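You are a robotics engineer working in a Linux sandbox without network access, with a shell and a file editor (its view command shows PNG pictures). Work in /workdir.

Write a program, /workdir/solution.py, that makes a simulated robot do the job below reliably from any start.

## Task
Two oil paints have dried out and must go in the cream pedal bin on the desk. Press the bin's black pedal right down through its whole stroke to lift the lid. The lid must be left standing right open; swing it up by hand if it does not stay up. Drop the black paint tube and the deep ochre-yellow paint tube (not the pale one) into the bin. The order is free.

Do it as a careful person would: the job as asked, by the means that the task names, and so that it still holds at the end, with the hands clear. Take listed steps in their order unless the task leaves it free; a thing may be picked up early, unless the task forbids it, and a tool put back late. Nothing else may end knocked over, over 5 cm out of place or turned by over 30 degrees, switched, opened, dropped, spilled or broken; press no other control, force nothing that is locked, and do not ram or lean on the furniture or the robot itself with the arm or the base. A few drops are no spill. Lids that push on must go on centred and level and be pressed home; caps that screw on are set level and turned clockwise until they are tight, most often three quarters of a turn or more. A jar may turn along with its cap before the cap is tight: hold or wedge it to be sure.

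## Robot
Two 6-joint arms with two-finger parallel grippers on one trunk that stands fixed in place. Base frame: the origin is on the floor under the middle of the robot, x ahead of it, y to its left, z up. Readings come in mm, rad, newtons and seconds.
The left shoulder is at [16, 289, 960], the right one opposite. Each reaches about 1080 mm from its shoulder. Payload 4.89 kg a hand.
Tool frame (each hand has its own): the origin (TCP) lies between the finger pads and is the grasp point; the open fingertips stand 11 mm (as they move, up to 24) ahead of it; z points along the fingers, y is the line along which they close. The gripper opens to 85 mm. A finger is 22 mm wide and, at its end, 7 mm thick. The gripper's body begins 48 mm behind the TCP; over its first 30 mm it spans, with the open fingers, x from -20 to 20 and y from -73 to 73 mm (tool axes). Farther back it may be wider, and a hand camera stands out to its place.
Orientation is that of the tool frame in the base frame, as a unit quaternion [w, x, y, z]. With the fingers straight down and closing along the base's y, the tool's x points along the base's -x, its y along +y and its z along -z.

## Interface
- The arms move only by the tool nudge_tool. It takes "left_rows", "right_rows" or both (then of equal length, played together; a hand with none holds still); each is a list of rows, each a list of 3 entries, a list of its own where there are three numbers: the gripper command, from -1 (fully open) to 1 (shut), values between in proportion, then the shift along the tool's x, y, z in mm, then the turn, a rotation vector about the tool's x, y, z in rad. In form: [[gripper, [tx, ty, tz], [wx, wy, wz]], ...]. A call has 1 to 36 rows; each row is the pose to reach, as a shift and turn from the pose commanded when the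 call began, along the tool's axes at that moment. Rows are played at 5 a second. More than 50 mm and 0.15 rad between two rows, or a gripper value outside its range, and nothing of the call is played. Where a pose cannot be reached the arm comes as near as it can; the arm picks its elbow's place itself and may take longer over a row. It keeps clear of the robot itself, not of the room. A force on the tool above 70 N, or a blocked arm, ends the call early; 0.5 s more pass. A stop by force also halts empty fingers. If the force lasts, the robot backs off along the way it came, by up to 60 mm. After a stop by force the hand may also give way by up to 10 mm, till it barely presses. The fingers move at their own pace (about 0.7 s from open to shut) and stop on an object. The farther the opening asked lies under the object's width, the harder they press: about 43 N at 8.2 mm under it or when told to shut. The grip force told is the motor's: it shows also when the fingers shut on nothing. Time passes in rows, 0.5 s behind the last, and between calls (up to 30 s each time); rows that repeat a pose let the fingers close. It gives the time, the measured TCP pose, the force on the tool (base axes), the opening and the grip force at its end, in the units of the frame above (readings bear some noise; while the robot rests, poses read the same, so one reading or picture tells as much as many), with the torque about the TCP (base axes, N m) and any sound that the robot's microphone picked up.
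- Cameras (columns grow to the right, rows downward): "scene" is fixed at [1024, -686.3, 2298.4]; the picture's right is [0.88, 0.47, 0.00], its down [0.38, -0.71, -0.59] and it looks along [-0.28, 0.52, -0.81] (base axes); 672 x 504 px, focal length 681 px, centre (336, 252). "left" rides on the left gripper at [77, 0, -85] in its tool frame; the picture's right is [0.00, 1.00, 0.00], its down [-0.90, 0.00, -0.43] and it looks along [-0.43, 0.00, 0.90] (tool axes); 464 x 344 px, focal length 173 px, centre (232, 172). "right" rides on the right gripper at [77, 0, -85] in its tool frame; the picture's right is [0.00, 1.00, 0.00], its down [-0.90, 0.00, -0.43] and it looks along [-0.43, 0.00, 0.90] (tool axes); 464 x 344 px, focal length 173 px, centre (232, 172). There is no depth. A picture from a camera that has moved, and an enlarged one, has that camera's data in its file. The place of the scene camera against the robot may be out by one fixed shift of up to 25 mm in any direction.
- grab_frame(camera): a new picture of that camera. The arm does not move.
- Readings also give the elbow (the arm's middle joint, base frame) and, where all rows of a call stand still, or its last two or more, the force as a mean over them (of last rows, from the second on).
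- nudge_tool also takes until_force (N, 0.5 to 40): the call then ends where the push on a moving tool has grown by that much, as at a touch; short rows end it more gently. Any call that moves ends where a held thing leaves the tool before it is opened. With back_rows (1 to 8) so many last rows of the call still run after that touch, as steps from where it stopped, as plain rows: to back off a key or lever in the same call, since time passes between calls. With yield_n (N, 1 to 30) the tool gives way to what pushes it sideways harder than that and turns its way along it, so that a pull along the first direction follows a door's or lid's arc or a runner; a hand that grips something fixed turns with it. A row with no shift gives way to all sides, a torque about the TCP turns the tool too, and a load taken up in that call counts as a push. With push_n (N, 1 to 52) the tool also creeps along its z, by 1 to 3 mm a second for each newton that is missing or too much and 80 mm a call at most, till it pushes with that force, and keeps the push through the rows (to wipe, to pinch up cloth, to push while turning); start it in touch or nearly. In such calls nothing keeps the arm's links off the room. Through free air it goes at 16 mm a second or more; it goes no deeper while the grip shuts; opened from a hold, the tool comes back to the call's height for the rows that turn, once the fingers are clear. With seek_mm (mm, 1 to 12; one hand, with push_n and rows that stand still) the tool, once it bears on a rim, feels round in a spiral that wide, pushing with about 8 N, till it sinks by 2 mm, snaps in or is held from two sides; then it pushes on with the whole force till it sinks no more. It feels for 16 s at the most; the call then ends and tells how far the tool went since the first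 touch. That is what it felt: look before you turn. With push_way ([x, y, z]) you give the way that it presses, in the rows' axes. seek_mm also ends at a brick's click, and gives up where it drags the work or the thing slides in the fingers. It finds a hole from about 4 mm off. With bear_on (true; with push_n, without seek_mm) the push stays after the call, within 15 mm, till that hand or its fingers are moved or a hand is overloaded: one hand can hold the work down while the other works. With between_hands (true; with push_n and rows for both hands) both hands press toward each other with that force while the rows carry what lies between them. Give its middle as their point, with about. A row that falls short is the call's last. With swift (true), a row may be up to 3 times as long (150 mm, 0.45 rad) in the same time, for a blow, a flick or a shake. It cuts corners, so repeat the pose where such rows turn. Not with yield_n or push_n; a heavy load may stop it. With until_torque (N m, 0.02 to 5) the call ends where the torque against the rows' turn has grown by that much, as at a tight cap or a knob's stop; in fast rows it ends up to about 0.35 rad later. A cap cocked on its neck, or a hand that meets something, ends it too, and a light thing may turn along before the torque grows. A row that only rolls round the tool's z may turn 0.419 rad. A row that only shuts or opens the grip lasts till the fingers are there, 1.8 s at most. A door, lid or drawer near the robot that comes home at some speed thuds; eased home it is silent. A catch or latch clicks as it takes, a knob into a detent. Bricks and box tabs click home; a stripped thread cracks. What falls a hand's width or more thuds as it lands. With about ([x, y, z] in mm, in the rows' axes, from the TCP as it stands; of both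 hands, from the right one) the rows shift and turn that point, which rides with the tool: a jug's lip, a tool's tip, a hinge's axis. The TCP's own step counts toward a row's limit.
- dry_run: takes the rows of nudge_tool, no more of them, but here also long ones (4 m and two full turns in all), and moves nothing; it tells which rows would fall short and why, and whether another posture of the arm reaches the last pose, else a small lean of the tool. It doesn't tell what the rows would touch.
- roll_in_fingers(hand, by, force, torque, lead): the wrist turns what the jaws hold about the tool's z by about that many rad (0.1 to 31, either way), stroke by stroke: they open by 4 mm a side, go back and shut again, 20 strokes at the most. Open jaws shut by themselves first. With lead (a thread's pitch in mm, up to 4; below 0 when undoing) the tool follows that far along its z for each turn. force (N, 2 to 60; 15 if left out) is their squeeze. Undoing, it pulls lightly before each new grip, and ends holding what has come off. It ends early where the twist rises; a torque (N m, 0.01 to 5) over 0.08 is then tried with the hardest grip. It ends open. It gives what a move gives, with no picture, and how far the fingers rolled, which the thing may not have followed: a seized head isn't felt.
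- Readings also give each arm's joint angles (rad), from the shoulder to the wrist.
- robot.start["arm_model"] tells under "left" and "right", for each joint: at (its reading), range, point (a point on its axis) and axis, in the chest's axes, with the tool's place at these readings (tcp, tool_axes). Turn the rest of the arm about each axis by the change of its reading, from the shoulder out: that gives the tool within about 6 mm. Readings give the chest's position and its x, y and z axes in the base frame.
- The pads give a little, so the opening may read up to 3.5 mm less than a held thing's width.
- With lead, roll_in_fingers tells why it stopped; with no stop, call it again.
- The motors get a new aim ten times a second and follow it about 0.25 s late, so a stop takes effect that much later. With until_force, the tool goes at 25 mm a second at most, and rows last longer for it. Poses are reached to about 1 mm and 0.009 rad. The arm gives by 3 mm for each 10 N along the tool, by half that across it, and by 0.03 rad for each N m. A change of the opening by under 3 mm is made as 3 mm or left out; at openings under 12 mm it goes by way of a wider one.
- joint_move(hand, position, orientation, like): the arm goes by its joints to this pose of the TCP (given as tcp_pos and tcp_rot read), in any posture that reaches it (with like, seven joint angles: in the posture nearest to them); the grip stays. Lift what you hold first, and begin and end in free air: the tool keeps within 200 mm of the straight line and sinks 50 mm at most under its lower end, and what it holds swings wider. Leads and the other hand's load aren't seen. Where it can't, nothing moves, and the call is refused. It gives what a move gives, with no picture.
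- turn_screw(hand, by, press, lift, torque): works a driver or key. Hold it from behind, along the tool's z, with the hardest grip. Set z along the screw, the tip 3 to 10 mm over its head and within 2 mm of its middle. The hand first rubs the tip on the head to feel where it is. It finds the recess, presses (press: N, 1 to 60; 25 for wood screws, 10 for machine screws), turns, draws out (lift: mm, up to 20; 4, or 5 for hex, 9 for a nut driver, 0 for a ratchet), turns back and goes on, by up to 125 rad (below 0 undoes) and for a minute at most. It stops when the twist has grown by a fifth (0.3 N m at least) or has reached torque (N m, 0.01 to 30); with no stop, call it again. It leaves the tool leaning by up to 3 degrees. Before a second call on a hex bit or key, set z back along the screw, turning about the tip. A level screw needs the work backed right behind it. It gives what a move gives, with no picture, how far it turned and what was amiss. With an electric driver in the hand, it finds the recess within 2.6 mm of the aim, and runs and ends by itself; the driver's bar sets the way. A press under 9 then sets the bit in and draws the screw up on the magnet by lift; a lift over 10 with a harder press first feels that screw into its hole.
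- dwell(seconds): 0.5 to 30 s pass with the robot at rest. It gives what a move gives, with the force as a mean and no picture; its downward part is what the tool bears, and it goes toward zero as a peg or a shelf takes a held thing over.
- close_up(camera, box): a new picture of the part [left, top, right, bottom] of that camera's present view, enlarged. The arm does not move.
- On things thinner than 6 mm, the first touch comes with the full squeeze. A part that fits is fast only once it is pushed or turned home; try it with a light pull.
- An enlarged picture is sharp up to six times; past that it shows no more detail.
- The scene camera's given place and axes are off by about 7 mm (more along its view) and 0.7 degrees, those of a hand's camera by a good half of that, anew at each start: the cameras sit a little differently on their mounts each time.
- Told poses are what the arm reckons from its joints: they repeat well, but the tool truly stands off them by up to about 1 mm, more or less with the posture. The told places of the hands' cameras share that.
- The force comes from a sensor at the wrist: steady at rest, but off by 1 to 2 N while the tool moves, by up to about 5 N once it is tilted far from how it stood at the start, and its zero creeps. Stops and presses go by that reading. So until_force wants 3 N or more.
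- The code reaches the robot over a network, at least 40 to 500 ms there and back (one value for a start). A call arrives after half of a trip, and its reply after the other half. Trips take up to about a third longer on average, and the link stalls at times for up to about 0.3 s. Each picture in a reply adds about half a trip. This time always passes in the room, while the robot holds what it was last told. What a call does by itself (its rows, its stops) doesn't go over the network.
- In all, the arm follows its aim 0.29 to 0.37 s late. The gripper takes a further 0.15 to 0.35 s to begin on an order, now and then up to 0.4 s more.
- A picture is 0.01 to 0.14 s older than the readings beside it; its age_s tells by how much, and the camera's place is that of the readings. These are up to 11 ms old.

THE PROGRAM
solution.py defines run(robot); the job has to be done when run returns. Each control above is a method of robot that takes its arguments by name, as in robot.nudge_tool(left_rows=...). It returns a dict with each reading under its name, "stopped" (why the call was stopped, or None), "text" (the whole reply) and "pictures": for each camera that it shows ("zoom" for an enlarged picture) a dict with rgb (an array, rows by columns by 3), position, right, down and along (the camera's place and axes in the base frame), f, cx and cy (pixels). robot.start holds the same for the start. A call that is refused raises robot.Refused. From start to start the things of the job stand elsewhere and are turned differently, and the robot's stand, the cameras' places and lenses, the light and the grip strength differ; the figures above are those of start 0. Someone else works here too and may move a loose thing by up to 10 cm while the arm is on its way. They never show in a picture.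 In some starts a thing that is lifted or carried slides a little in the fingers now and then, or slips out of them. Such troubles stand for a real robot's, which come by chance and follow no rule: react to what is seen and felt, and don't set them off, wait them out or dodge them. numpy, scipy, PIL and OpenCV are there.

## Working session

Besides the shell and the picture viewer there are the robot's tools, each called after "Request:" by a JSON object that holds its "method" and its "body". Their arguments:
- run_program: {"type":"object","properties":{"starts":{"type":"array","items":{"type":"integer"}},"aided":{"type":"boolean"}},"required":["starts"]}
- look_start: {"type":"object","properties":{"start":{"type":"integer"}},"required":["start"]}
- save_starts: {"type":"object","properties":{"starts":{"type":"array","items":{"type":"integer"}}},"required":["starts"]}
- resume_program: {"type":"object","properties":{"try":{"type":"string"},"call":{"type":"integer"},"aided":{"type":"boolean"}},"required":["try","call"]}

Start 0 reads:
time_s: 0.0
left_tcp_pos: [342.1, 182.8, 1479.5]
left_tcp_rot: [0.0, -0.001, 1.0, 0.0]
left_wrist_force: [0.0, 0.0, 0.0]
left_ft_torque: [0.0, 0.0, 0.0]
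left_opening: 85.2
left_finger_force: 0.1
left_joint angles: [0.326, 0.11, 0.0, 0.415, 0.524, 1.569, 0.328]
left_elbow: [101.9, 398.0, 1381.9]
right_tcp_pos: [363.0, -136.3, 1479.1]
right_tcp_rot: [-0.002, 0.0, 1.0, 0.0]
right_wrist_force: [0.0, 0.0, 0.0]
right_ft_torque: [0.0, 0.0, 0.0]
right_opening: 85.2
right_finger_force: 0.0
right_joint angles: [0.424, 0.318, 0.0, 0.105, 0.421, 1.569, 0.422]
right_elbow: [177.8, -359.3, 1364.0]
chest position: [-0.2, 0.0, 960.1]
chest axes: [[1.0, -0.0004, 0.0], [0.0004, 1.0, 0.0], [0.0, 0.0, 1.0]]
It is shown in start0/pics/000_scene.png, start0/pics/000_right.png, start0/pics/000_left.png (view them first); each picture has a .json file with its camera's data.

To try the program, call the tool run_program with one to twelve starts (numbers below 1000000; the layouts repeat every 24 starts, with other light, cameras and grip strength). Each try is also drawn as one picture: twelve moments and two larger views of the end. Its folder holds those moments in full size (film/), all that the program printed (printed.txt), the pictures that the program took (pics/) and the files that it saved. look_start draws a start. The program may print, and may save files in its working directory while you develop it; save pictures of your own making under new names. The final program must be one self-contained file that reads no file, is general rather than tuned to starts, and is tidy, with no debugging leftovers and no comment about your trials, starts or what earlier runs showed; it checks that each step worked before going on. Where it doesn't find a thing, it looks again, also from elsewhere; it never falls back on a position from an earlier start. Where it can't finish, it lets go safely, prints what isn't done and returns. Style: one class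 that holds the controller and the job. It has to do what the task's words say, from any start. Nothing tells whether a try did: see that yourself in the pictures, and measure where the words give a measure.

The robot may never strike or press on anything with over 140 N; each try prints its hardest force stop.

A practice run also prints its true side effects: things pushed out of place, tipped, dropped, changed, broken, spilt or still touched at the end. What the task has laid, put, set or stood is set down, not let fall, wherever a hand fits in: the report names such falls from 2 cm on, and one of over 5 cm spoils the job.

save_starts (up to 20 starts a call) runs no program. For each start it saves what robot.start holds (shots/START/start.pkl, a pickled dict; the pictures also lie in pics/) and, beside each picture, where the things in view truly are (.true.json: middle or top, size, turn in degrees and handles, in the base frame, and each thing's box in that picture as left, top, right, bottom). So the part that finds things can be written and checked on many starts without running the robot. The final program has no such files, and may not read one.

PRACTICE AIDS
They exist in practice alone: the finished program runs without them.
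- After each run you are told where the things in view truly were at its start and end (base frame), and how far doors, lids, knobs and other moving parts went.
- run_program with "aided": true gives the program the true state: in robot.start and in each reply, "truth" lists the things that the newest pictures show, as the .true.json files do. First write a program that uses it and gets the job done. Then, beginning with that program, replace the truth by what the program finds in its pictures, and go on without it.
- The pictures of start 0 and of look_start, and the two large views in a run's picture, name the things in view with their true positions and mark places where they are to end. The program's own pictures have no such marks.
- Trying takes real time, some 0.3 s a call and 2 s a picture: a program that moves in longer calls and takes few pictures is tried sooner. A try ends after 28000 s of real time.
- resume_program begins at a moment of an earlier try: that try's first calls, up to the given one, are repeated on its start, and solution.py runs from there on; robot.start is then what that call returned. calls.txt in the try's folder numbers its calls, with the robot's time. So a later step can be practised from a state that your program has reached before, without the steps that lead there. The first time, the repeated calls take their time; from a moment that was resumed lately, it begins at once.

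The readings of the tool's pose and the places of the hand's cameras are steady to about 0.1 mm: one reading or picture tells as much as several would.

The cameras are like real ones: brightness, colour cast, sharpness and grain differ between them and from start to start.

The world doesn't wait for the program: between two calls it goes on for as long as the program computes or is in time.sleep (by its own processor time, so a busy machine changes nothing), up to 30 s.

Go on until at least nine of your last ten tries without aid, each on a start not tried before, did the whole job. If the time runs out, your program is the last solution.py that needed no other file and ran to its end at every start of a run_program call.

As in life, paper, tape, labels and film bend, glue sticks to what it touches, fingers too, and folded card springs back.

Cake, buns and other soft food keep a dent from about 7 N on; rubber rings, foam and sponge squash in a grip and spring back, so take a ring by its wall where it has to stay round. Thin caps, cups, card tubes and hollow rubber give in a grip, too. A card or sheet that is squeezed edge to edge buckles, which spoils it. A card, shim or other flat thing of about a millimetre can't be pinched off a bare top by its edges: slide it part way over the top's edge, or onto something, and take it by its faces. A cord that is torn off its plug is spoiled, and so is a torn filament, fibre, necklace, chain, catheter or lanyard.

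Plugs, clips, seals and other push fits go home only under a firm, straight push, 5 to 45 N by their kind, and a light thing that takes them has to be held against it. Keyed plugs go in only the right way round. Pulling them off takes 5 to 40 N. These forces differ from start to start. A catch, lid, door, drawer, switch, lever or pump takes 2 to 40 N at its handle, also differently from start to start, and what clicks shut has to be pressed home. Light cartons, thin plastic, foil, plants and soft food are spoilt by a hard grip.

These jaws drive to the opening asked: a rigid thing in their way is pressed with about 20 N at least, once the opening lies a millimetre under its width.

```bash
cd /workdir; ls -laR . | head -50; for f in start0/pics/*.json; do echo $f; cat $f; echo; done; nproc; free -g; python3 -c "import numpy, scipy, cv2, PIL; print(numpy.__version__, scipy.__version__, cv2.__version__, PIL.__version__)"; python3 --version
```

```text
.:
total 16
drwxr-xr-x  4 agent agent 4096 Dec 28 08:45 .
drwxr-xr-x 22 root  root  4096 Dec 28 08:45 ..
drwxr-xr-x  2 agent agent 4096 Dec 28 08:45 pics
drwxr-xr-x  3 agent agent 4096 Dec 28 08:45 start0

./pics:
total 8
drwxr-xr-x 2 agent agent 4096 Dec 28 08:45 .
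drwxr-xr-x 4 agent agent 4096 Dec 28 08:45 ..

./start0:
total 12
drwxr-xr-x 3 agent agent 4096 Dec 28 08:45 .
drwxr-xr-x 4 agent agent 4096 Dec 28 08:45 ..
drwxr-xr-x 2 agent agent 4096 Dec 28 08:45 pics

./start0/pics:
total 1100
drwxr-xr-x 2 agent agent   4096 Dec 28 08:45 .
drwxr-xr-x 3 agent agent   4096 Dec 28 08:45 ..
-rw-r--r-- 1 agent agent    191 Jan  1  1970 000_left.json
-rw-r--r-- 1 agent agent 215760 Jan  1  1970 000_left.png
-rw-r--r-- 1 agent agent    194 Jan  1  1970 000_right.json
-rw-r--r-- 1 agent agent 231858 Jan  1  1970 000_right.png
-rw-r--r-- 1 agent agent    194 Jan  1  1970 000_scene.json
-rw-r--r-- 1 agent agent 651649 Jan  1  1970 000_scene.png
start0/pics/000_left.json
{"position": [265.1, 182.3, 1564.3], "right": [-0.001, 1.0, -0.0006], "down": [0.9033, 0.0011, 0.429], "along": [0.429, -0.0001, -0.9033], "f": 173.4, "cx": 232.0, "cy": 172.0, "age_s": 0.05}
start0/pics/000_right.json
{"position": [286.6, -136.2, 1563.3], "right": [0.0006, 1.0, 0.0003], "down": [0.9039, -0.0006, 0.4278], "along": [0.4278, 0.0001, -0.9039], "f": 173.4, "cx": 232.0, "cy": 172.0, "age_s": 0.048}
start0/pics/000_scene.json
{"position": [1024.0, -686.3, 2298.4], "right": [0.884, 0.4675, 0.0], "down": [0.3777, -0.7141, -0.5894], "along": [-0.2756, 0.521, -0.8078], "f": 680.9, "cx": 336.0, "cy": 252.0, "age_s": 0.09}
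2
               total        used        free      shared  buff/cache   available
Mem:               3           0           3           0           0           3
Swap:              0           0           0
2.3.5 1.16.1 4.12.0 12.3.0
Python 3.13.15
```

View /workdir/start0/pics/000_scene.png

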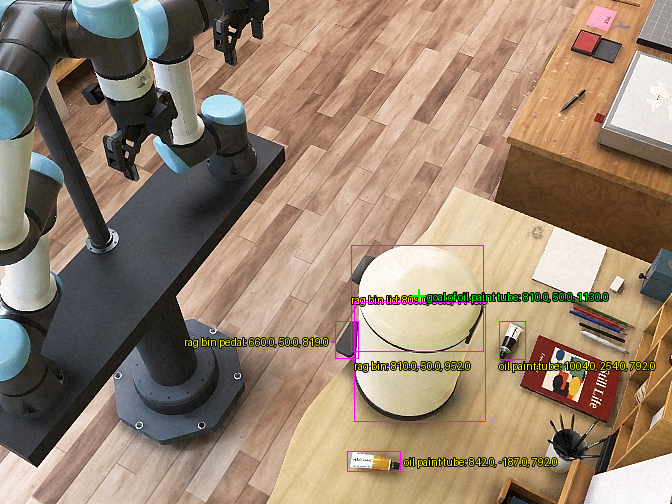

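View /workdir/start0/pics/000_right.png

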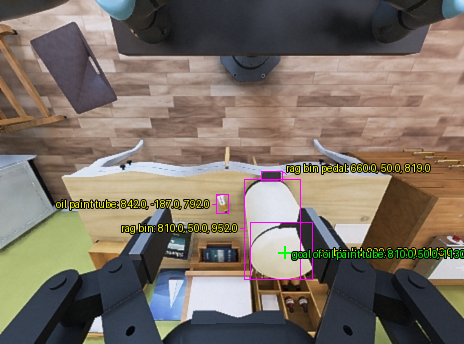

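View /workdir/start0/pics/000_left.png

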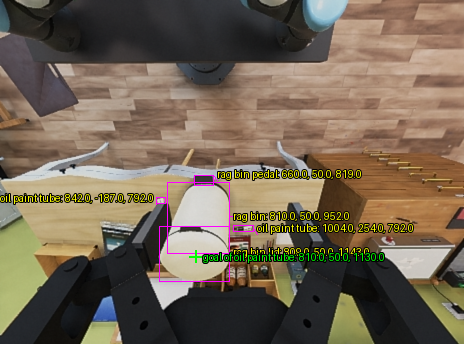

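Request:
{"method": "save_starts", "body": {"starts": [0,1,2,3,4,5,6,7,8,9,10,11,12,13,14,15,16,17,18,19]}}

```text
shots/0: start.pkl, pics/000_scene.true.json, pics/000_right.true.json, pics/000_left.true.json
shots/1: start.pkl, pics/000_scene.true.json, pics/000_right.true.json, pics/000_left.true.json
shots/2: start.pkl, pics/000_scene.true.json, pics/000_right.true.json, pics/000_left.true.json
shots/3: start.pkl, pics/000_scene.true.json, pics/000_right.true.json, pics/000_left.true.json
shots/4: start.pkl, pics/000_scene.true.json, pics/000_right.true.json, pics/000_left.true.json
shots/5: start.pkl, pics/000_scene.true.json, pics/000_right.true.json, pics/000_left.true.json
shots/6: start.pkl, pics/000_scene.true.json, pics/000_right.true.json, pics/000_left.true.json
shots/7: start.pkl, pics/000_scene.true.json, pics/000_right.true.json, pics/000_left.true.json
shots/8: start.pkl, pics/000_scene.true.json, pics/000_right.true.json, pics/000_left.true.json
shots/9: start.pkl, pics/000_scene.true.json, pics/000_right.true.json, pics/000_left.true.json
shots/10: start.pkl, pics/000_scene.true.json, pics/000_right.true.json, pics/000_left.true.json
shots/11: start.pkl, pics/000_scene.true.json, pics/000_right.true.json, pics/000_left.true.json
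shots/12: start.pkl, pics/000_scene.true.json, pics/000_right.true.json, pics/000_left.true.json
shots/13: start.pkl, pics/000_scene.true.json, pics/000_right.true.json, pics/000_left.true.json
shots/14: start.pkl, pics/000_scene.true.json, pics/000_right.true.json, pics/000_left.true.json
shots/15: start.pkl, pics/000_scene.true.json, pics/000_right.true.json, pics/000_left.true.json
shots/16: start.pkl, pics/000_scene.true.json, pics/000_right.true.json, pics/000_left.true.json
shots/17: start.pkl, pics/000_scene.true.json, pics/000_right.true.json, pics/000_left.true.json
shots/18: start.pkl, pics/000_scene.true.json, pics/000_right.true.json, pics/000_left.true.json
shots/19: start.pkl, pics/000_scene.true.json, pics/000_right.true.json, pics/000_left.true.json
```

```bash
cd /workdir; ls -la shots/0 shots/0/pics; cat shots/0/pics/000_scene.true.json; echo; python3 -c "
import pickle
d=pickle.load(open('shots/0/start.pkl','rb'))
for k,v in d.items():
    if k=='pictures':
        for c,p in v.items():
            print(c,{a:(b.shape if hasattr(b,'shape') and a=='rgb' else b) for a,b in p.items()})
    else: print(k,':',v)
"
```

```text
shots/0:
total 1948
drwxr-xr-x  3 agent agent    4096 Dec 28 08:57 .
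drwxr-xr-x 22 agent agent    4096 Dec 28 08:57 ..
drwxr-xr-x  2 agent agent    4096 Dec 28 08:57 pics
-rw-r--r--  1 agent agent 1978421 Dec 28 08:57 start.pkl

shots/0/pics:
total 1120
drwxr-xr-x 2 agent agent   4096 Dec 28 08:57 .
drwxr-xr-x 3 agent agent   4096 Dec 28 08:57 ..
-rw-r--r-- 1 agent agent    191 Jan  1  1970 000_left.json
-rw-r--r-- 1 agent agent 218846 Jan  1  1970 000_left.png
-rw-r--r-- 1 agent agent   1019 Jan  1  1970 000_left.true.json
-rw-r--r-- 1 agent agent    194 Jan  1  1970 000_right.json
-rw-r--r-- 1 agent agent 237197 Jan  1  1970 000_right.png
-rw-r--r-- 1 agent agent    990 Jan  1  1970 000_right.true.json
-rw-r--r-- 1 agent agent    194 Jan  1  1970 000_scene.json
-rw-r--r-- 1 agent agent 652813 Jan  1  1970 000_scene.png
-rw-r--r-- 1 agent agent   1019 Jan  1  1970 000_scene.true.json
{"time_s": 0.0, "things": [{"name": "rag bin pedal", "centre": [660.0, 50.0, 819.0], "handles": [[657.0, 50.0, 824.0]], "moves": "turns", "axis": [0.0, -1.0, 0.0], "pivot": [905.0, 50.0, 816.0], "now": -0.0, "shut_open": [0.0, 6.0], "box": [335, 321, 358, 358]}, {"name": "rag bin lid", "centre": [809.0, 50.0, 1143.0], "handles": [[673.0, 50.0, 1131.0]], "moves": "turns", "axis": [0.0, 1.0, 0.0], "pivot": [935.0, 50.0, 1129.0], "now": -0.0, "shut_open": [0.0, 94.0], "box": [351, 245, 483, 351]}, {"name": "oil paint tube", "centre": [1004.0, 254.0, 792.0], "size": [115.0, 38.0, 25.0], "yaw": 88.0, "tilt": 0, "foot_top_z": [780.0, 805.0], "box": [499, 321, 525, 359]}, {"name": "rag bin", "centre": [810.0, 50.0, 952.0], "size": [250.0, 250.0, 345.0], "yaw": -90.0, "tilt": 0, "foot_top_z": [780.0, 1125.0], "box": [354, 302, 485, 421]}, {"name": "oil paint tube", "centre": [842.0, -187.0, 792.0], "size": [115.0, 38.0, 25.0], "yaw": -162.0, "tilt": 0, "foot_top_z":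 [780.0, 805.0], "box": [347, 451, 400, 471]}]}
stopped : None
text : time_s: 0.0
left_tcp_pos: [342.1, 182.8, 1479.5]
left_tcp_rot: [0.0, -0.001, 1.0, 0.0]
left_wrist_force: [0.0, 0.0, 0.0]
left_ft_torque: [0.0, 0.0, 0.0]
left_opening: 85.2
left_finger_force: 0.1
left_joint angles: [0.326, 0.11, 0.0, 0.415, 0.524, 1.569, 0.328]
left_elbow: [101.9, 398.0, 1381.9]
right_tcp_pos: [363.0, -136.3, 1479.1]
right_tcp_rot: [-0.002, 0.0, 1.0, 0.0]
right_wrist_force: [0.0, 0.0, 0.0]
right_ft_torque: [0.0, 0.0, 0.0]
right_opening: 85.2
right_finger_force: 0.0
right_joint angles: [0.424, 0.318, 0.0, 0.105, 0.421, 1.569, 0.422]
right_elbow: [177.8, -359.3, 1364.0]
chest position: [-0.2, 0.0, 960.1]
chest axes: [[1.0, -0.0004, 0.0], [0.0004, 1.0, 0.0], [0.0, 0.0, 1.0]]
time_s : 0.0
left_tcp_pos : [342.1, 182.8, 1479.5]
left_tcp_rot : [0.0, -0.001, 1.0, 0.0]
left_wrist_force : [0.0, 0.0, 0.0]
left_ft_torque : [0.0, 0.0, 0.0]
left_opening : 85.2
left_finger_force : 0.1
left_joint angles : [0.326, 0.11, 0.0, 0.415, 0.524, 1.569, 0.328]
left_elbow : [101.9, 398.0, 1381.9]
right_tcp_pos : [363.0, -136.3, 1479.1]
right_tcp_rot : [-0.002, 0.0, 1.0, 0.0]
right_wrist_force : [0.0, 0.0, 0.0]
right_ft_torque : [0.0, 0.0, 0.0]
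right_opening : 85.2
right_finger_force : 0.0
right_joint angles : [0.424, 0.318, 0.0, 0.105, 0.421, 1.569, 0.422]
right_elbow : [177.8, -359.3, 1364.0]
chest position : [-0.2, 0.0, 960.1]
chest axes : [[1.0, -0.0004, 0.0], [0.0004, 1.0, 0.0], [0.0, 0.0, 1.0]]
scene {'position': array([1024. , -686.3, 2298.4]), 'right': array([0.884 , 0.4675, 0.    ]), 'down': array([ 0.3777, -0.7141, -0.5894]), 'along': array([-0.2756,  0.521 , -0.8078]), 'f': 680.9, 'cx': 336.0, 'cy': 252.0, 'age_s': 0.09, 'rgb': (504, 672, 3)}
right {'position': array([ 286.6, -136.2, 1563.3]), 'right': array([6.e-04, 1.e+00, 3.e-04]), 'down': array([ 9.039e-01, -6.000e-04,  4.278e-01]), 'along': array([ 4.278e-01,  1.000e-04, -9.039e-01]), 'f': 173.4, 'cx': 232.0, 'cy': 172.0, 'age_s': 0.048, 'rgb': (344, 464, 3)}
left {'position': array([ 265.1,  182.3, 1564.3]), 'right': array([-1.e-03,  1.e+00, -6.e-04]), 'down': array([0.9033, 0.0011, 0.429 ]), 'along': array([ 4.290e-01, -1.000e-04, -9.033e-01]), 'f': 173.4, 'cx': 232.0, 'cy': 172.0, 'age_s': 0.05, 'rgb': (344, 464, 3)}
arm_model : {'left': {'at': [0.32568, 0.11013, 0.0, 0.41452, 0.5243, 1.56975, 0.32742], 'range': [[-2.96706, 2.96706], [-1.65806, 1.95477], [0.0, 0.0], [0.03491, 2.86234], [-1.15192, 4.76475], [-2.96706, 2.96706], [-3.05433, 3.05433]], 'point': [[60.0, 420.0, 0.0], [15.9, 289.3, 0.0], [15.9, 289.3, 0.0], [102.0, 398.4, 422.4], [288.1, 335.6, 761.7], [247.5, 215.3, 761.7], [342.2, 183.2, 661.6]], 'axis': [[0.0, 0.0, -1.0], [0.3199, 0.9474, 0.0], [0.0, 0.0, 0.0], [0.3199, 0.9474, 0.0], [-0.3199, -0.9474, 0.0], [0.9475, -0.3199, -0.0004], [0.0007, 0.0008, 1.0]], 'slides': [False, False, False, False, False, False, False], 'tcp': [342.1, 183.1, 519.6], 'tool_axes': [[-1.0, -0.0019, 0.0007], [-0.0019, 1.0, -0.0008], [-0.0007, -0.0008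, -1.0]]}, 'right': {'at': [0.42342, 0.31765, 0.0, 0.10489, 0.4201, 1.5694, 0.42289], 'range': [[-2.96706, 2.96706], [-1.65806, 1.95477], [0.0, 0.0], [0.03491, 2.86234], [-1.15192, 4.76475], [-2.96706, 2.96706], [-3.05433, 3.05433]], 'point': [[60.0, -420.0, 0.0], [3.3, -294.2, 0.0], [3.3, -294.2, 0.0], [178.1, -359.1, 403.7], [324.6, -293.0, 761.3], [272.5, -177.3, 761.3], [363.3, -136.1, 661.0]], 'axis': [[0.0, 0.0, 1.0], [-0.4109, 0.9117, 0.0], [0.0, 0.0, 0.0], [-0.4109, 0.9117, 0.0], [0.4109, -0.9117, 0.0], [-0.9117, -0.4109, 0.0024], [-0.0028, 0.0002, -1.0]], 'slides': [False, False, False, False, False, False, False], 'tcp': [363.0, -136.1, 519.0], 'tool_axes': [[-1.0, -0.0006, 0.0028], [-0.0006, 1.0, 0.0002], [-0.0028, 0.0002, -1.0]]}}
```

Request:
{"method": "save_starts", "body": {"starts": [20,21,22,23]}}

```text
shots/20: start.pkl, pics/000_scene.true.json, pics/000_right.true.json, pics/000_left.true.json
shots/21: start.pkl, pics/000_scene.true.json, pics/000_right.true.json, pics/000_left.true.json
shots/22: start.pkl, pics/000_scene.true.json, pics/000_right.true.json, pics/000_left.true.json
shots/23: start.pkl, pics/000_scene.true.json, pics/000_right.true.json, pics/000_left.true.json
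```

```bash
cd /workdir; mkdir -p dev; cat > dev/list.py <<'E'
import json,pickle,glob,sys
for s in range(24):
    th={}
    for c in ('scene','left','right'):
        for t in json.load(open(f'shots/{s}/pics/000_{c}.true.json'))['things']:
            th.setdefault((t['name'],tuple(t['centre'])),[t,[]])[1].append(c[0])
    d=pickle.load(open(f'shots/{s}/start.pkl','rb'))
    print('--',s,'cam',d['pictures']['scene']['position'],d['pictures']['scene']['f'],d['pictures']['left']['f'],'chest',d['chest position'],'L',d['left_tcp_pos'],'R',d['right_tcp_pos'])
    for k,(t,c) in sorted(th.items()):
        print('   ',''.join(c),t['name'],t['centre'],{a:b for a,b in t.items() if a not in('name','centre','box','moves','now','tilt')})
E
python3 dev/list.py
python3 - <<'E'
from PIL import Image
for k in range(4):
    im=Image.new('RGB',(672*3,504*2))
    for i in range(6):
        im.paste(Image.open(f'/workdir/shots/{k*6+i}/pics/000_scene.png'),((i%3)*672,(i//3)*504))
    im.save(f'/workdir/dev/sheet{k}.png')
E
```

```text
-- 0 cam [1024.  -686.3 2298.4] 680.9 173.4 chest [-0.2, 0.0, 960.1] L [342.1, 182.8, 1479.5] R [363.0, -136.3, 1479.1]
    slr oil paint tube [842.0, -187.0, 792.0] {'size': [115.0, 38.0, 25.0], 'yaw': -162.0, 'foot_top_z': [780.0, 805.0]}
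    slr oil paint tube [1004.0, 254.0, 792.0] {'size': [115.0, 38.0, 25.0], 'yaw': 88.0, 'foot_top_z': [780.0, 805.0]}
    slr rag bin [810.0, 50.0, 952.0] {'size': [250.0, 250.0, 345.0], 'yaw': -90.0, 'foot_top_z': [780.0, 1125.0]}
    slr rag bin lid [809.0, 50.0, 1143.0] {'handles': [[673.0, 50.0, 1131.0]], 'axis': [0.0, 1.0, 0.0], 'pivot': [935.0, 50.0, 1129.0], 'shut_open': [0.0, 94.0]}
    slr rag bin pedal [660.0, 50.0, 819.0] {'handles': [[657.0, 50.0, 824.0]], 'axis': [0.0, -1.0, 0.0], 'pivot': [905.0, 50.0, 816.0], 'shut_open': [0.0, 6.0]}
-- 1 cam [1107.8 -337.8 2045.4] 465.9 173.4 chest [-0.0, -0.2, 960.1] L [333.8, 197.3, 1479.6] R [512.4, -281.6, 1229.3]
    slr oil paint tube [897.0, -190.0, 792.0] {'size': [115.0, 38.0, 25.0], 'yaw': 83.0, 'foot_top_z': [780.0, 805.0]}
    slr oil paint tube [906.0, 434.0, 792.0] {'size': [115.0, 38.0, 25.0], 'yaw': -176.0, 'foot_top_z': [780.0, 805.0]}
    slr rag bin [782.0, 114.0, 952.0] {'size': [250.0, 250.0, 345.0], 'yaw': -53.0, 'foot_top_z': [780.0, 1125.0]}
    slr rag bin lid [781.0, 113.0, 1143.0] {'handles': [[673.0, 31.0, 1131.0]], 'axis': [-0.6, 0.8, 0.0], 'pivot': [882.0, 189.0, 1129.0], 'shut_open': [0.0, 94.0]}
    slr rag bin pedal [662.0, 24.0, 819.0] {'handles': [[660.0, 22.0, 824.0]], 'axis': [0.6, -0.8, 0.0], 'pivot': [858.0, 171.0, 816.0], 'shut_open': [0.0, 6.0]}
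-- 2 cam [ 893.1  837.9 2302.5] 692.4 173.4 chest [-0.0, 0.1, 960.1] L [348.7, 170.1, 1479.6] R [512.6, -281.9, 1228.8]
    slr oil paint tube [718.0, 392.0, 792.0] {'size': [115.0, 38.0, 25.0], 'yaw': -55.0, 'foot_top_z': [780.0, 805.0]}
    slr oil paint tube [994.0, -197.0, 792.0] {'size': [115.0, 38.0, 25.0], 'yaw': -131.0, 'foot_top_z': [780.0, 805.0]}
    slr rag bin [781.0, 116.0, 952.0] {'size': [250.0, 250.0, 345.0], 'yaw': -92.0, 'foot_top_z': [780.0, 1125.0]}
    slr rag bin lid [780.0, 116.0, 1143.0] {'handles': [[644.0, 120.0, 1131.0]], 'axis': [0.03, 1.0, 0.0], 'pivot': [906.0, 113.0, 1129.0], 'shut_open': [0.0, 94.0]}
    slr rag bin pedal [631.0, 120.0, 819.0] {'handles': [[628.0, 120.0, 824.0]], 'axis': [-0.03, -1.0, 0.0], 'pivot': [876.0, 114.0, 816.0], 'shut_open': [0.0, 6.0]}
-- 3 cam [1173.8  594.5 2295. ] 653.9 173.4 chest [-0.0, 0.2, 959.8] L [356.9, 151.6, 1479.1] R [353.9, -159.5, 1479.2]
    slr oil paint tube [746.0, 213.0, 792.0] {'size': [115.0, 38.0, 25.0], 'yaw': 161.0, 'foot_top_z': [780.0, 805.0]}
    slr oil paint tube [981.0, -235.0, 792.0] {'size': [115.0, 38.0, 25.0], 'yaw': 171.0, 'foot_top_z': [780.0, 805.0]}
    slr rag bin [809.0, 4.0, 952.0] {'size': [250.0, 250.0, 345.0], 'yaw': -99.0, 'foot_top_z': [780.0, 1125.0]}
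    slr rag bin lid [808.0, 4.0, 1143.0] {'handles': [[674.0, 27.0, 1131.0]], 'axis': [0.17, 0.99, 0.0], 'pivot': [932.0, -17.0, 1129.0], 'shut_open': [0.0, 94.0]}
    slr rag bin pedal [661.0, 29.0, 819.0] {'handles': [[658.0, 29.0, 824.0]], 'axis': [-0.17, -0.99, 0.0], 'pivot': [903.0, -12.0, 816.0], 'shut_open': [0.0, 6.0]}
-- 4 cam [1247.5 -742.4 2172.4] 675.7 173.4 chest [0.0, -0.1, 959.9] L [336.1, 194.5, 1479.3] R [512.3, -281.9, 1229.2]
    slr oil paint tube [819.0, -127.0, 792.0] {'size': [115.0, 38.0, 25.0], 'yaw': 70.0, 'foot_top_z': [780.0, 805.0]}
    slr oil paint tube [928.0, 357.0, 792.0] {'size': [115.0, 38.0, 25.0], 'yaw': 176.0, 'foot_top_z': [780.0, 805.0]}
    slr rag bin [825.0, 116.0, 952.0] {'size': [250.0, 250.0, 345.0], 'yaw': -28.0, 'foot_top_z': [780.0, 1125.0]}
    slr rag bin lid [824.0, 115.0, 1143.0] {'handles': [[760.0, -4.0, 1131.0]], 'axis': [-0.88, 0.48, 0.0], 'pivot': [885.0, 226.0, 1129.0], 'shut_open': [0.0, 94.0]}
    slr rag bin pedal [753.0, -16.0, 819.0] {'handles': [[752.0, -18.0, 824.0]], 'axis': [0.88, -0.48, 0.0], 'pivot': [870.0, 199.0, 816.0], 'shut_open': [0.0, 6.0]}
-- 5 cam [ 899.3  746.2 1824.6] 430.2 173.4 chest [0.0, -0.2, 960.1] L [352.9, 161.8, 1479.8] R [360.7, -144.3, 1479.2]
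    slr oil paint tube [857.0, 255.0, 792.0] {'size': [115.0, 38.0, 25.0], 'yaw': -17.0, 'foot_top_z': [780.0, 805.0]}
    slr oil paint tube [990.0, -194.0, 792.0] {'size': [115.0, 38.0, 25.0], 'yaw': 87.0, 'foot_top_z': [780.0, 805.0]}
    slr rag bin [799.0, -5.0, 952.0] {'size': [250.0, 250.0, 345.0], 'yaw': -73.0, 'foot_top_z': [780.0, 1125.0]}
    slr rag bin lid [798.0, -6.0, 1143.0] {'handles': [[668.0, -46.0, 1131.0]], 'axis': [-0.29, 0.96, 0.0], 'pivot': [918.0, 31.0, 1129.0], 'shut_open': [0.0, 94.0]}
    slr rag bin pedal [656.0, -49.0, 819.0] {'handles': [[653.0, -50.0, 824.0]], 'axis': [0.29, -0.96, 0.0], 'pivot': [890.0, 23.0, 816.0], 'shut_open': [0.0, 6.0]}
-- 6 cam [1256.1  375.4 1926.7] 543.6 173.4 chest [0.0, -0.0, 960.3] L [512.5, 281.9, 1229.5] R [356.4, -153.8, 1479.2]
    slr oil paint tube [667.0, 169.0, 792.0] {'size': [115.0, 38.0, 25.0], 'yaw': 21.0, 'foot_top_z': [780.0, 805.0]}
    slr oil paint tube [953.0, -437.0, 792.0] {'size': [115.0, 38.0, 25.0], 'yaw': -2.0, 'foot_top_z': [780.0, 805.0]}
    slr rag bin [828.0, -127.0, 952.0] {'size': [250.0, 250.0, 345.0], 'yaw': -161.0, 'foot_top_z': [780.0, 1125.0]}
    slr rag bin lid [828.0, -126.0, 1143.0] {'handles': [[784.0, 3.0, 1131.0]], 'axis': [0.95, 0.32, 0.0], 'pivot': [868.0, -245.0, 1129.0], 'shut_open': [0.0, 94.0]}
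    slr rag bin pedal [780.0, 15.0, 819.0] {'handles': [[779.0, 18.0, 824.0]], 'axis': [-0.95, -0.32, 0.0], 'pivot': [859.0, -217.0, 816.0], 'shut_open': [0.0, 6.0]}
-- 7 cam [ 975.9  735.9 1991.7] 434.9 173.4 chest [0.0, -0.1, 959.9] L [353.8, 158.9, 1479.4] R [512.7, -281.8, 1229.4]
    slr oil paint tube [925.0, -239.0, 792.0] {'size': [115.0, 38.0, 25.0], 'yaw': 120.0, 'foot_top_z': [780.0, 805.0]}
    slr oil paint tube [1036.0, 368.0, 792.0] {'size': [115.0, 38.0, 25.0], 'yaw': 27.0, 'foot_top_z': [780.0, 805.0]}
    slr rag bin [835.0, 78.0, 952.0] {'size': [250.0, 250.0, 345.0], 'yaw': -118.0, 'foot_top_z': [780.0, 1125.0]}
    slr rag bin lid [834.0, 78.0, 1143.0] {'handles': [[714.0, 143.0, 1131.0]], 'axis': [0.47, 0.88, 0.0], 'pivot': [945.0, 19.0, 1129.0], 'shut_open': [0.0, 94.0]}
    slr rag bin pedal [703.0, 149.0, 819.0] {'handles': [[700.0, 151.0, 824.0]], 'axis': [-0.47, -0.88, 0.0], 'pivot': [919.0, 33.0, 816.0], 'shut_open': [0.0, 6.0]}
-- 8 cam [ 797.9  915.2 1882.6] 413.9 173.4 chest [0.1, 0.0, 960.1] L [317.9, 222.1, 1479.5] R [512.0, -282.0, 1229.6]
    slr oil paint tube [730.0, 542.0, 792.0] {'size': [115.0, 38.0, 25.0], 'yaw': 128.0, 'foot_top_z': [780.0, 805.0]}
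    slr oil paint tube [978.0, 138.0, 792.0] {'size': [115.0, 38.0, 25.0], 'yaw': 53.0, 'foot_top_z': [780.0, 805.0]}
    slr rag bin [742.0, 193.0, 952.0] {'size': [250.0, 250.0, 345.0], 'yaw': -83.0, 'foot_top_z': [780.0, 1125.0]}
    slr rag bin lid [741.0, 193.0, 1143.0] {'handles': [[606.0, 177.0, 1131.0]], 'axis': [-0.12, 0.99, 0.0], 'pivot': [866.0, 208.0, 1129.0], 'shut_open': [0.0, 94.0]}
    slr rag bin pedal [593.0, 175.0, 819.0] {'handles': [[590.0, 175.0, 824.0]], 'axis': [0.12, -0.99, 0.0], 'pivot': [836.0, 204.0, 816.0], 'shut_open': [0.0, 6.0]}
-- 9 cam [ 519.7  954.3 2058.4] 523.2 173.4 chest [-0.2, -0.1, 960.2] L [266.8, 281.4, 1478.9] R [512.6, -281.8, 1229.8]
    slr oil paint tube [394.0, 751.0, 792.0] {'size': [115.0, 38.0, 25.0], 'yaw': -147.0, 'foot_top_z': [780.0, 805.0]}
    slr oil paint tube [986.0, 325.0, 792.0] {'size': [115.0, 38.0, 25.0], 'yaw': 128.0, 'foot_top_z': [780.0, 805.0]}
    slr rag bin [605.0, 634.0, 952.0] {'size': [250.0, 250.0, 345.0], 'yaw': -101.0, 'foot_top_z': [780.0, 1125.0]}
    slr rag bin lid [604.0, 634.0, 1143.0] {'handles': [[471.0, 660.0, 1131.0]], 'axis': [0.19, 0.98, 0.0], 'pivot': [728.0, 610.0, 1129.0], 'shut_open': [0.0, 94.0]}
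    slr rag bin pedal [458.0, 662.0, 819.0] {'handles': [[455.0, 663.0, 824.0]], 'axis': [-0.19, -0.98, 0.0], 'pivot': [699.0, 615.0, 816.0], 'shut_open': [0.0, 6.0]}
-- 10 cam [1167.2 -459.3 1990.1] 483.2 173.4 chest [-0.0, -0.1, 960.0] L [357.1, 150.2, 1479.9] R [512.6, -281.8, 1229.8]
    slr oil paint tube [779.0, -337.0, 792.0] {'size': [115.0, 38.0, 25.0], 'yaw': -123.0, 'foot_top_z': [780.0, 805.0]}
    slr oil paint tube [828.0, 501.0, 792.0] {'size': [115.0, 38.0, 25.0], 'yaw': 166.0, 'foot_top_z': [780.0, 805.0]}
    slr rag bin [809.0, 104.0, 952.0] {'size': [250.0, 250.0, 345.0], 'yaw': -29.0, 'foot_top_z': [780.0, 1125.0]}
    slr rag bin lid [808.0, 103.0, 1143.0] {'handles': [[743.0, -16.0, 1131.0]], 'axis': [-0.87, 0.48, 0.0], 'pivot': [870.0, 213.0, 1129.0], 'shut_open': [0.0, 94.0]}
    slr rag bin pedal [736.0, -27.0, 819.0] {'handles': [[735.0, -30.0, 824.0]], 'axis': [0.87, -0.48, 0.0], 'pivot': [855.0, 187.0, 816.0], 'shut_open': [0.0, 6.0]}
-- 11 cam [ 567.6 -974.2 2161.4] 662.1 173.4 chest [0.1, -0.1, 960.2] L [359.2, 147.1, 1479.2] R [512.7, -282.1, 1229.2]
    slr oil paint tube [762.0, 311.0, 792.0] {'size': [115.0, 38.0, 25.0], 'yaw': -84.0, 'foot_top_z': [780.0, 805.0]}
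    slr oil paint tube [998.0, -275.0, 792.0] {'size': [115.0, 38.0, 25.0], 'yaw': 137.0, 'foot_top_z': [780.0, 805.0]}
    slr rag bin [907.0, 32.0, 952.0] {'size': [250.0, 250.0, 345.0], 'yaw': -99.0, 'foot_top_z': [780.0, 1125.0]}
    slr rag bin lid [906.0, 32.0, 1143.0] {'handles': [[772.0, 52.0, 1131.0]], 'axis': [0.15, 0.99, 0.0], 'pivot': [1031.0, 13.0, 1129.0], 'shut_open': [0.0, 94.0]}
    slr rag bin pedal [759.0, 54.0, 819.0] {'handles': [[756.0, 55.0, 824.0]], 'axis': [-0.15, -0.99, 0.0], 'pivot': [1001.0, 18.0, 816.0], 'shut_open': [0.0, 6.0]}
-- 12 cam [ 723.3  851.4 1987.3] 478.5 173.4 chest [0.0, -0.1, 959.8] L [303.8, 241.6, 1479.6] R [512.7, -282.0, 1229.9]
    slr oil paint tube [839.0, 525.0, 792.0] {'size': [115.0, 38.0, 25.0], 'yaw': 100.0, 'foot_top_z': [780.0, 805.0]}
    slr oil paint tube [908.0, -199.0, 792.0] {'size': [115.0, 38.0, 25.0], 'yaw': -134.0, 'foot_top_z': [780.0, 805.0]}
    slr rag bin [809.0, 249.0, 952.0] {'size': [250.0, 250.0, 345.0], 'yaw': -75.0, 'foot_top_z': [780.0, 1125.0]}
    slr rag bin lid [808.0, 249.0, 1143.0] {'handles': [[677.0, 213.0, 1131.0]], 'axis': [-0.26, 0.96, 0.0], 'pivot': [930.0, 282.0, 1129.0], 'shut_open': [0.0, 94.0]}
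    slr rag bin pedal [664.0, 209.0, 819.0] {'handles': [[661.0, 209.0, 824.0]], 'axis': [0.26, -0.96, 0.0], 'pivot': [901.0, 274.0, 816.0], 'shut_open': [0.0, 6.0]}
-- 13 cam [1148.  -586.5 1837. ] 473.2 173.4 chest [-0.0, 0.0, 959.9] L [362.9, 137.0, 1479.6] R [348.5, -170.3, 1479.2]
    slr oil paint tube [760.0, -297.0, 792.0] {'size': [115.0, 38.0, 25.0], 'yaw': 157.0, 'foot_top_z': [780.0, 805.0]}
    slr oil paint tube [829.0, 354.0, 792.0] {'size': [115.0, 38.0, 25.0], 'yaw': 167.0, 'foot_top_z': [780.0, 805.0]}
    slr rag bin [825.0, -18.0, 952.0] {'size': [250.0, 250.0, 345.0], 'yaw': -43.0, 'foot_top_z': [780.0, 1125.0]}
    slr rag bin lid [824.0, -19.0, 1143.0] {'handles': [[732.0, -119.0, 1131.0]], 'axis': [-0.73, 0.68, 0.0], 'pivot': [910.0, 74.0, 1129.0], 'shut_open': [0.0, 94.0]}
    slr rag bin pedal [723.0, -128.0, 819.0] {'handles': [[721.0, -130.0, 824.0]], 'axis': [0.73, -0.68, 0.0], 'pivot': [890.0, 52.0, 816.0], 'shut_open': [0.0, 6.0]}
-- 14 cam [1091.  -813.6 1850.6] 429.1 173.4 chest [-0.0, -0.1, 959.9] L [512.6, 281.5, 1229.0] R [327.0, -209.5, 1479.6]
    slr oil paint tube [781.0, 225.0, 792.0] {'size': [115.0, 38.0, 25.0], 'yaw': -137.0, 'foot_top_z': [780.0, 805.0]}
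    slr oil paint tube [804.0, -513.0, 792.0] {'size': [115.0, 38.0, 25.0], 'yaw': -100.0, 'foot_top_z': [780.0, 805.0]}
    slr rag bin [800.0, -169.0, 952.0] {'size': [250.0, 250.0, 345.0], 'yaw': -168.0, 'foot_top_z': [780.0, 1125.0]}
    slr rag bin lid [800.0, -168.0, 1143.0] {'handles': [[772.0, -35.0, 1131.0]], 'axis': [0.98, 0.21, 0.0], 'pivot': [826.0, -291.0, 1129.0], 'shut_open': [0.0, 94.0]}
    slr rag bin pedal [769.0, -22.0, 819.0] {'handles': [[768.0, -19.0, 824.0]], 'axis': [-0.98, -0.21, 0.0], 'pivot': [820.0, -262.0, 816.0], 'shut_open': [0.0, 6.0]}
-- 15 cam [ 558.7 -578.2 1925.1] 482.7 173.4 chest [-0.1, 0.0, 959.9] L [512.9, 281.9, 1229.5] R [347.6, -172.4, 1479.8]
    slr oil paint tube [782.0, -214.0, 792.0] {'size': [115.0, 38.0, 25.0], 'yaw': 14.0, 'foot_top_z': [780.0, 805.0]}
    slr oil paint tube [838.0, 397.0, 792.0] {'size': [115.0, 38.0, 25.0], 'yaw': -33.0, 'foot_top_z': [780.0, 805.0]}
    slr rag bin [809.0, 8.0, 952.0] {'size': [250.0, 250.0, 345.0], 'yaw': -48.0, 'foot_top_z': [780.0, 1125.0]}
    slr rag bin lid [808.0, 7.0, 1143.0] {'handles': [[707.0, -83.0, 1131.0]], 'axis': [-0.66, 0.75, 0.0], 'pivot': [903.0, 91.0, 1129.0], 'shut_open': [0.0, 94.0]}
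    slr rag bin pedal [697.0, -92.0, 819.0] {'handles': [[695.0, -94.0, 824.0]], 'axis': [0.66, -0.75, 0.0], 'pivot': [880.0, 71.0, 816.0], 'shut_open': [0.0, 6.0]}
-- 16 cam [1180.5  616.  1955.8] 408.0 173.4 chest [-0.1, 0.1, 960.1] L [345.5, 175.5, 1479.4] R [512.9, -282.0, 1229.5]
    slr oil paint tube [823.0, -166.0, 792.0] {'size': [115.0, 38.0, 25.0], 'yaw': 159.0, 'foot_top_z': [780.0, 805.0]}
    slr oil paint tube [886.0, 462.0, 792.0] {'size': [115.0, 38.0, 25.0], 'yaw': 77.0, 'foot_top_z': [780.0, 805.0]}
    slr rag bin [743.0, 70.0, 952.0] {'size': [250.0, 250.0, 345.0], 'yaw': -115.0, 'foot_top_z': [780.0, 1125.0]}
    slr rag bin lid [742.0, 70.0, 1143.0] {'handles': [[619.0, 129.0, 1131.0]], 'axis': [0.43, 0.9, 0.0], 'pivot': [856.0, 16.0, 1129.0], 'shut_open': [0.0, 94.0]}
    slr rag bin pedal [608.0, 135.0, 819.0] {'handles': [[605.0, 136.0, 824.0]], 'axis': [-0.43, -0.9, 0.0], 'pivot': [829.0, 29.0, 816.0], 'shut_open': [0.0, 6.0]}
-- 17 cam [1176.6  720.5 1792.9] 419.4 173.4 chest [0.1, 0.0, 959.8] L [324.3, 214.0, 1478.9] R [512.9, -282.0, 1229.0]
    slr oil paint tube [796.0, 431.0, 792.0] {'size': [115.0, 38.0, 25.0], 'yaw': -85.0, 'foot_top_z': [780.0, 805.0]}
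    slr oil paint tube [815.0, -206.0, 792.0] {'size': [115.0, 38.0, 25.0], 'yaw': 107.0, 'foot_top_z': [780.0, 805.0]}
    slr rag bin [819.0, 163.0, 952.0] {'size': [250.0, 250.0, 345.0], 'yaw': -142.0, 'foot_top_z': [780.0, 1125.0]}
    slr rag bin lid [818.0, 164.0, 1143.0] {'handles': [[735.0, 271.0, 1131.0]], 'axis': [0.79, 0.61, 0.0], 'pivot': [896.0, 64.0, 1129.0], 'shut_open': [0.0, 94.0]}
    slr rag bin pedal [727.0, 282.0, 819.0] {'handles': [[725.0, 284.0, 824.0]], 'axis': [-0.79, -0.61, 0.0], 'pivot': [877.0, 88.0, 816.0], 'shut_open': [0.0, 6.0]}
-- 18 cam [ 534.9 -639.1 1883.7] 469.4 173.4 chest [-0.2, 0.0, 960.0] L [347.4, 172.6, 1479.1] R [513.0, -282.3, 1230.0]
    slr oil paint tube [757.0, 457.0, 792.0] {'size': [115.0, 38.0, 25.0], 'yaw': 65.0, 'foot_top_z': [780.0, 805.0]}
    slr oil paint tube [1038.0, -197.0, 792.0] {'size': [115.0, 38.0, 25.0], 'yaw': -121.0, 'foot_top_z': [780.0, 805.0]}
    slr rag bin [878.0, 174.0, 952.0] {'size': [250.0, 250.0, 345.0], 'yaw': -10.0, 'foot_top_z': [780.0, 1125.0]}
    slr rag bin lid [878.0, 173.0, 1143.0] {'handles': [[854.0, 39.0, 1131.0]], 'axis': [-0.98, 0.18, 0.0], 'pivot': [900.0, 297.0, 1129.0], 'shut_open': [0.0, 94.0]}
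    slr rag bin pedal [852.0, 26.0, 819.0] {'handles': [[851.0, 23.0, 824.0]], 'axis': [0.98, -0.18, 0.0], 'pivot': [895.0, 268.0, 816.0], 'shut_open': [0.0, 6.0]}
-- 19 cam [ 293.7  717.5 1954.2] 533.8 173.4 chest [0.0, 0.1, 960.0] L [328.1, 206.5, 1480.0] R [512.7, -281.9, 1229.3]
    slr oil paint tube [826.0, -414.0, 792.0] {'size': [115.0, 38.0, 25.0], 'yaw': 171.0, 'foot_top_z': [780.0, 805.0]}
    slr oil paint tube [905.0, 406.0, 792.0] {'size': [115.0, 38.0, 25.0], 'yaw': -147.0, 'foot_top_z': [780.0, 805.0]}
    slr rag bin [800.0, 35.0, 952.0] {'size': [250.0, 250.0, 345.0], 'yaw': -136.0, 'foot_top_z': [780.0, 1125.0]}
    slr rag bin lid [799.0, 36.0, 1143.0] {'handles': [[705.0, 133.0, 1131.0]], 'axis': [0.72, 0.7, 0.0], 'pivot': [887.0, -55.0, 1129.0], 'shut_open': [0.0, 94.0]}
    slr rag bin pedal [696.0, 143.0, 819.0] {'handles': [[694.0, 145.0, 824.0]], 'axis': [-0.72, -0.7, 0.0], 'pivot': [866.0, -33.0, 816.0], 'shut_open': [0.0, 6.0]}
-- 20 cam [1134.9  440.  1944.5] 466.1 173.4 chest [-0.0, -0.1, 959.9] L [353.0, 160.2, 1479.4] R [356.3, -153.7, 1479.5]
    slr oil paint tube [783.0, 247.0, 792.0] {'size': [115.0, 38.0, 25.0], 'yaw': 91.0, 'foot_top_z': [780.0, 805.0]}
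    slr oil paint tube [911.0, -313.0, 792.0] {'size': [115.0, 38.0, 25.0], 'yaw': -10.0, 'foot_top_z': [780.0, 805.0]}
    slr rag bin [803.0, -78.0, 952.0] {'size': [250.0, 250.0, 345.0], 'yaw': -116.0, 'foot_top_z': [780.0, 1125.0]}
    slr rag bin lid [802.0, -78.0, 1143.0] {'handles': [[680.0, -18.0, 1131.0]], 'axis': [0.44, 0.9, 0.0], 'pivot': [916.0, -132.0, 1129.0], 'shut_open': [0.0, 94.0]}
    slr rag bin pedal [668.0, -13.0, 819.0] {'handles': [[665.0, -11.0, 824.0]], 'axis': [-0.44, -0.9, 0.0], 'pivot': [889.0, -119.0, 816.0], 'shut_open': [0.0, 6.0]}
-- 21 cam [ 966.2 -821.  2137.9] 638.1 173.4 chest [-0.1, 0.2, 960.1] L [348.2, 171.6, 1480.1] R [512.7, -282.2, 1229.6]
    slr oil paint tube [767.0, 333.0, 792.0] {'size': [115.0, 38.0, 25.0], 'yaw': 12.0, 'foot_top_z': [780.0, 805.0]}
    slr oil paint tube [892.0, -218.0, 792.0] {'size': [115.0, 38.0, 25.0], 'yaw': 160.0, 'foot_top_z': [780.0, 805.0]}
    slr rag bin [934.0, 87.0, 952.0] {'size': [250.0, 250.0, 345.0], 'yaw': -112.0, 'foot_top_z': [780.0, 1125.0]}
    slr rag bin lid [933.0, 87.0, 1143.0] {'handles': [[807.0, 139.0, 1131.0]], 'axis': [0.38, 0.93, 0.0], 'pivot': [1050.0, 40.0, 1129.0], 'shut_open': [0.0, 94.0]}
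    slr rag bin pedal [795.0, 144.0, 819.0] {'handles': [[792.0, 145.0, 824.0]], 'axis': [-0.38, -0.93, 0.0], 'pivot': [1022.0, 51.0, 816.0], 'shut_open': [0.0, 6.0]}
-- 22 cam [1291.8  235.  1984.7] 481.8 173.4 chest [0.0, -0.1, 960.2] L [364.7, 134.6, 1479.3] R [364.3, -133.9, 1479.3]
    slr oil paint tube [771.0, 321.0, 792.0] {'size': [115.0, 38.0, 25.0], 'yaw': -134.0, 'foot_top_z': [780.0, 805.0]}
    slr oil paint tube [929.0, -346.0, 792.0] {'size': [115.0, 38.0, 25.0], 'yaw': -115.0, 'foot_top_z': [780.0, 805.0]}
    slr rag bin [877.0, -11.0, 952.0] {'size': [250.0, 250.0, 345.0], 'yaw': -147.0, 'foot_top_z': [780.0, 1125.0]}
    slr rag bin lid [876.0, -10.0, 1143.0] {'handles': [[803.0, 104.0, 1131.0]], 'axis': [0.84, 0.54, 0.0], 'pivot': [945.0, -116.0, 1129.0], 'shut_open': [0.0, 94.0]}
    slr rag bin pedal [796.0, 115.0, 819.0] {'handles': [[794.0, 117.0, 824.0]], 'axis': [-0.84, -0.54, 0.0], 'pivot': [928.0, -91.0, 816.0], 'shut_open': [0.0, 6.0]}
-- 23 cam [1195.9 -473.  1992.4] 456.5 173.4 chest [0.1, 0.2, 960.0] L [513.0, 282.0, 1229.4] R [334.0, -196.6, 1479.5]
    slr oil paint tube [837.0, 271.0, 792.0] {'size': [115.0, 38.0, 25.0], 'yaw': -152.0, 'foot_top_z': [780.0, 805.0]}
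    slr oil paint tube [991.0, -360.0, 792.0] {'size': [115.0, 38.0, 25.0], 'yaw': -176.0, 'foot_top_z': [780.0, 805.0]}
    slr rag bin [939.0, -113.0, 952.0] {'size': [250.0, 250.0, 345.0], 'yaw': -52.0, 'foot_top_z': [780.0, 1125.0]}
    slr rag bin lid [938.0, -114.0, 1143.0] {'handles': [[832.0, -198.0, 1131.0]], 'axis': [-0.62, 0.78, 0.0], 'pivot': [1037.0, -36.0, 1129.0], 'shut_open': [0.0, 94.0]}
    slr rag bin pedal [821.0, -207.0, 819.0] {'handles': [[819.0, -208.0, 824.0]], 'axis': [0.62, -0.78, 0.0], 'pivot': [1013.0, -54.0, 816.0], 'shut_open': [0.0, 6.0]}
```

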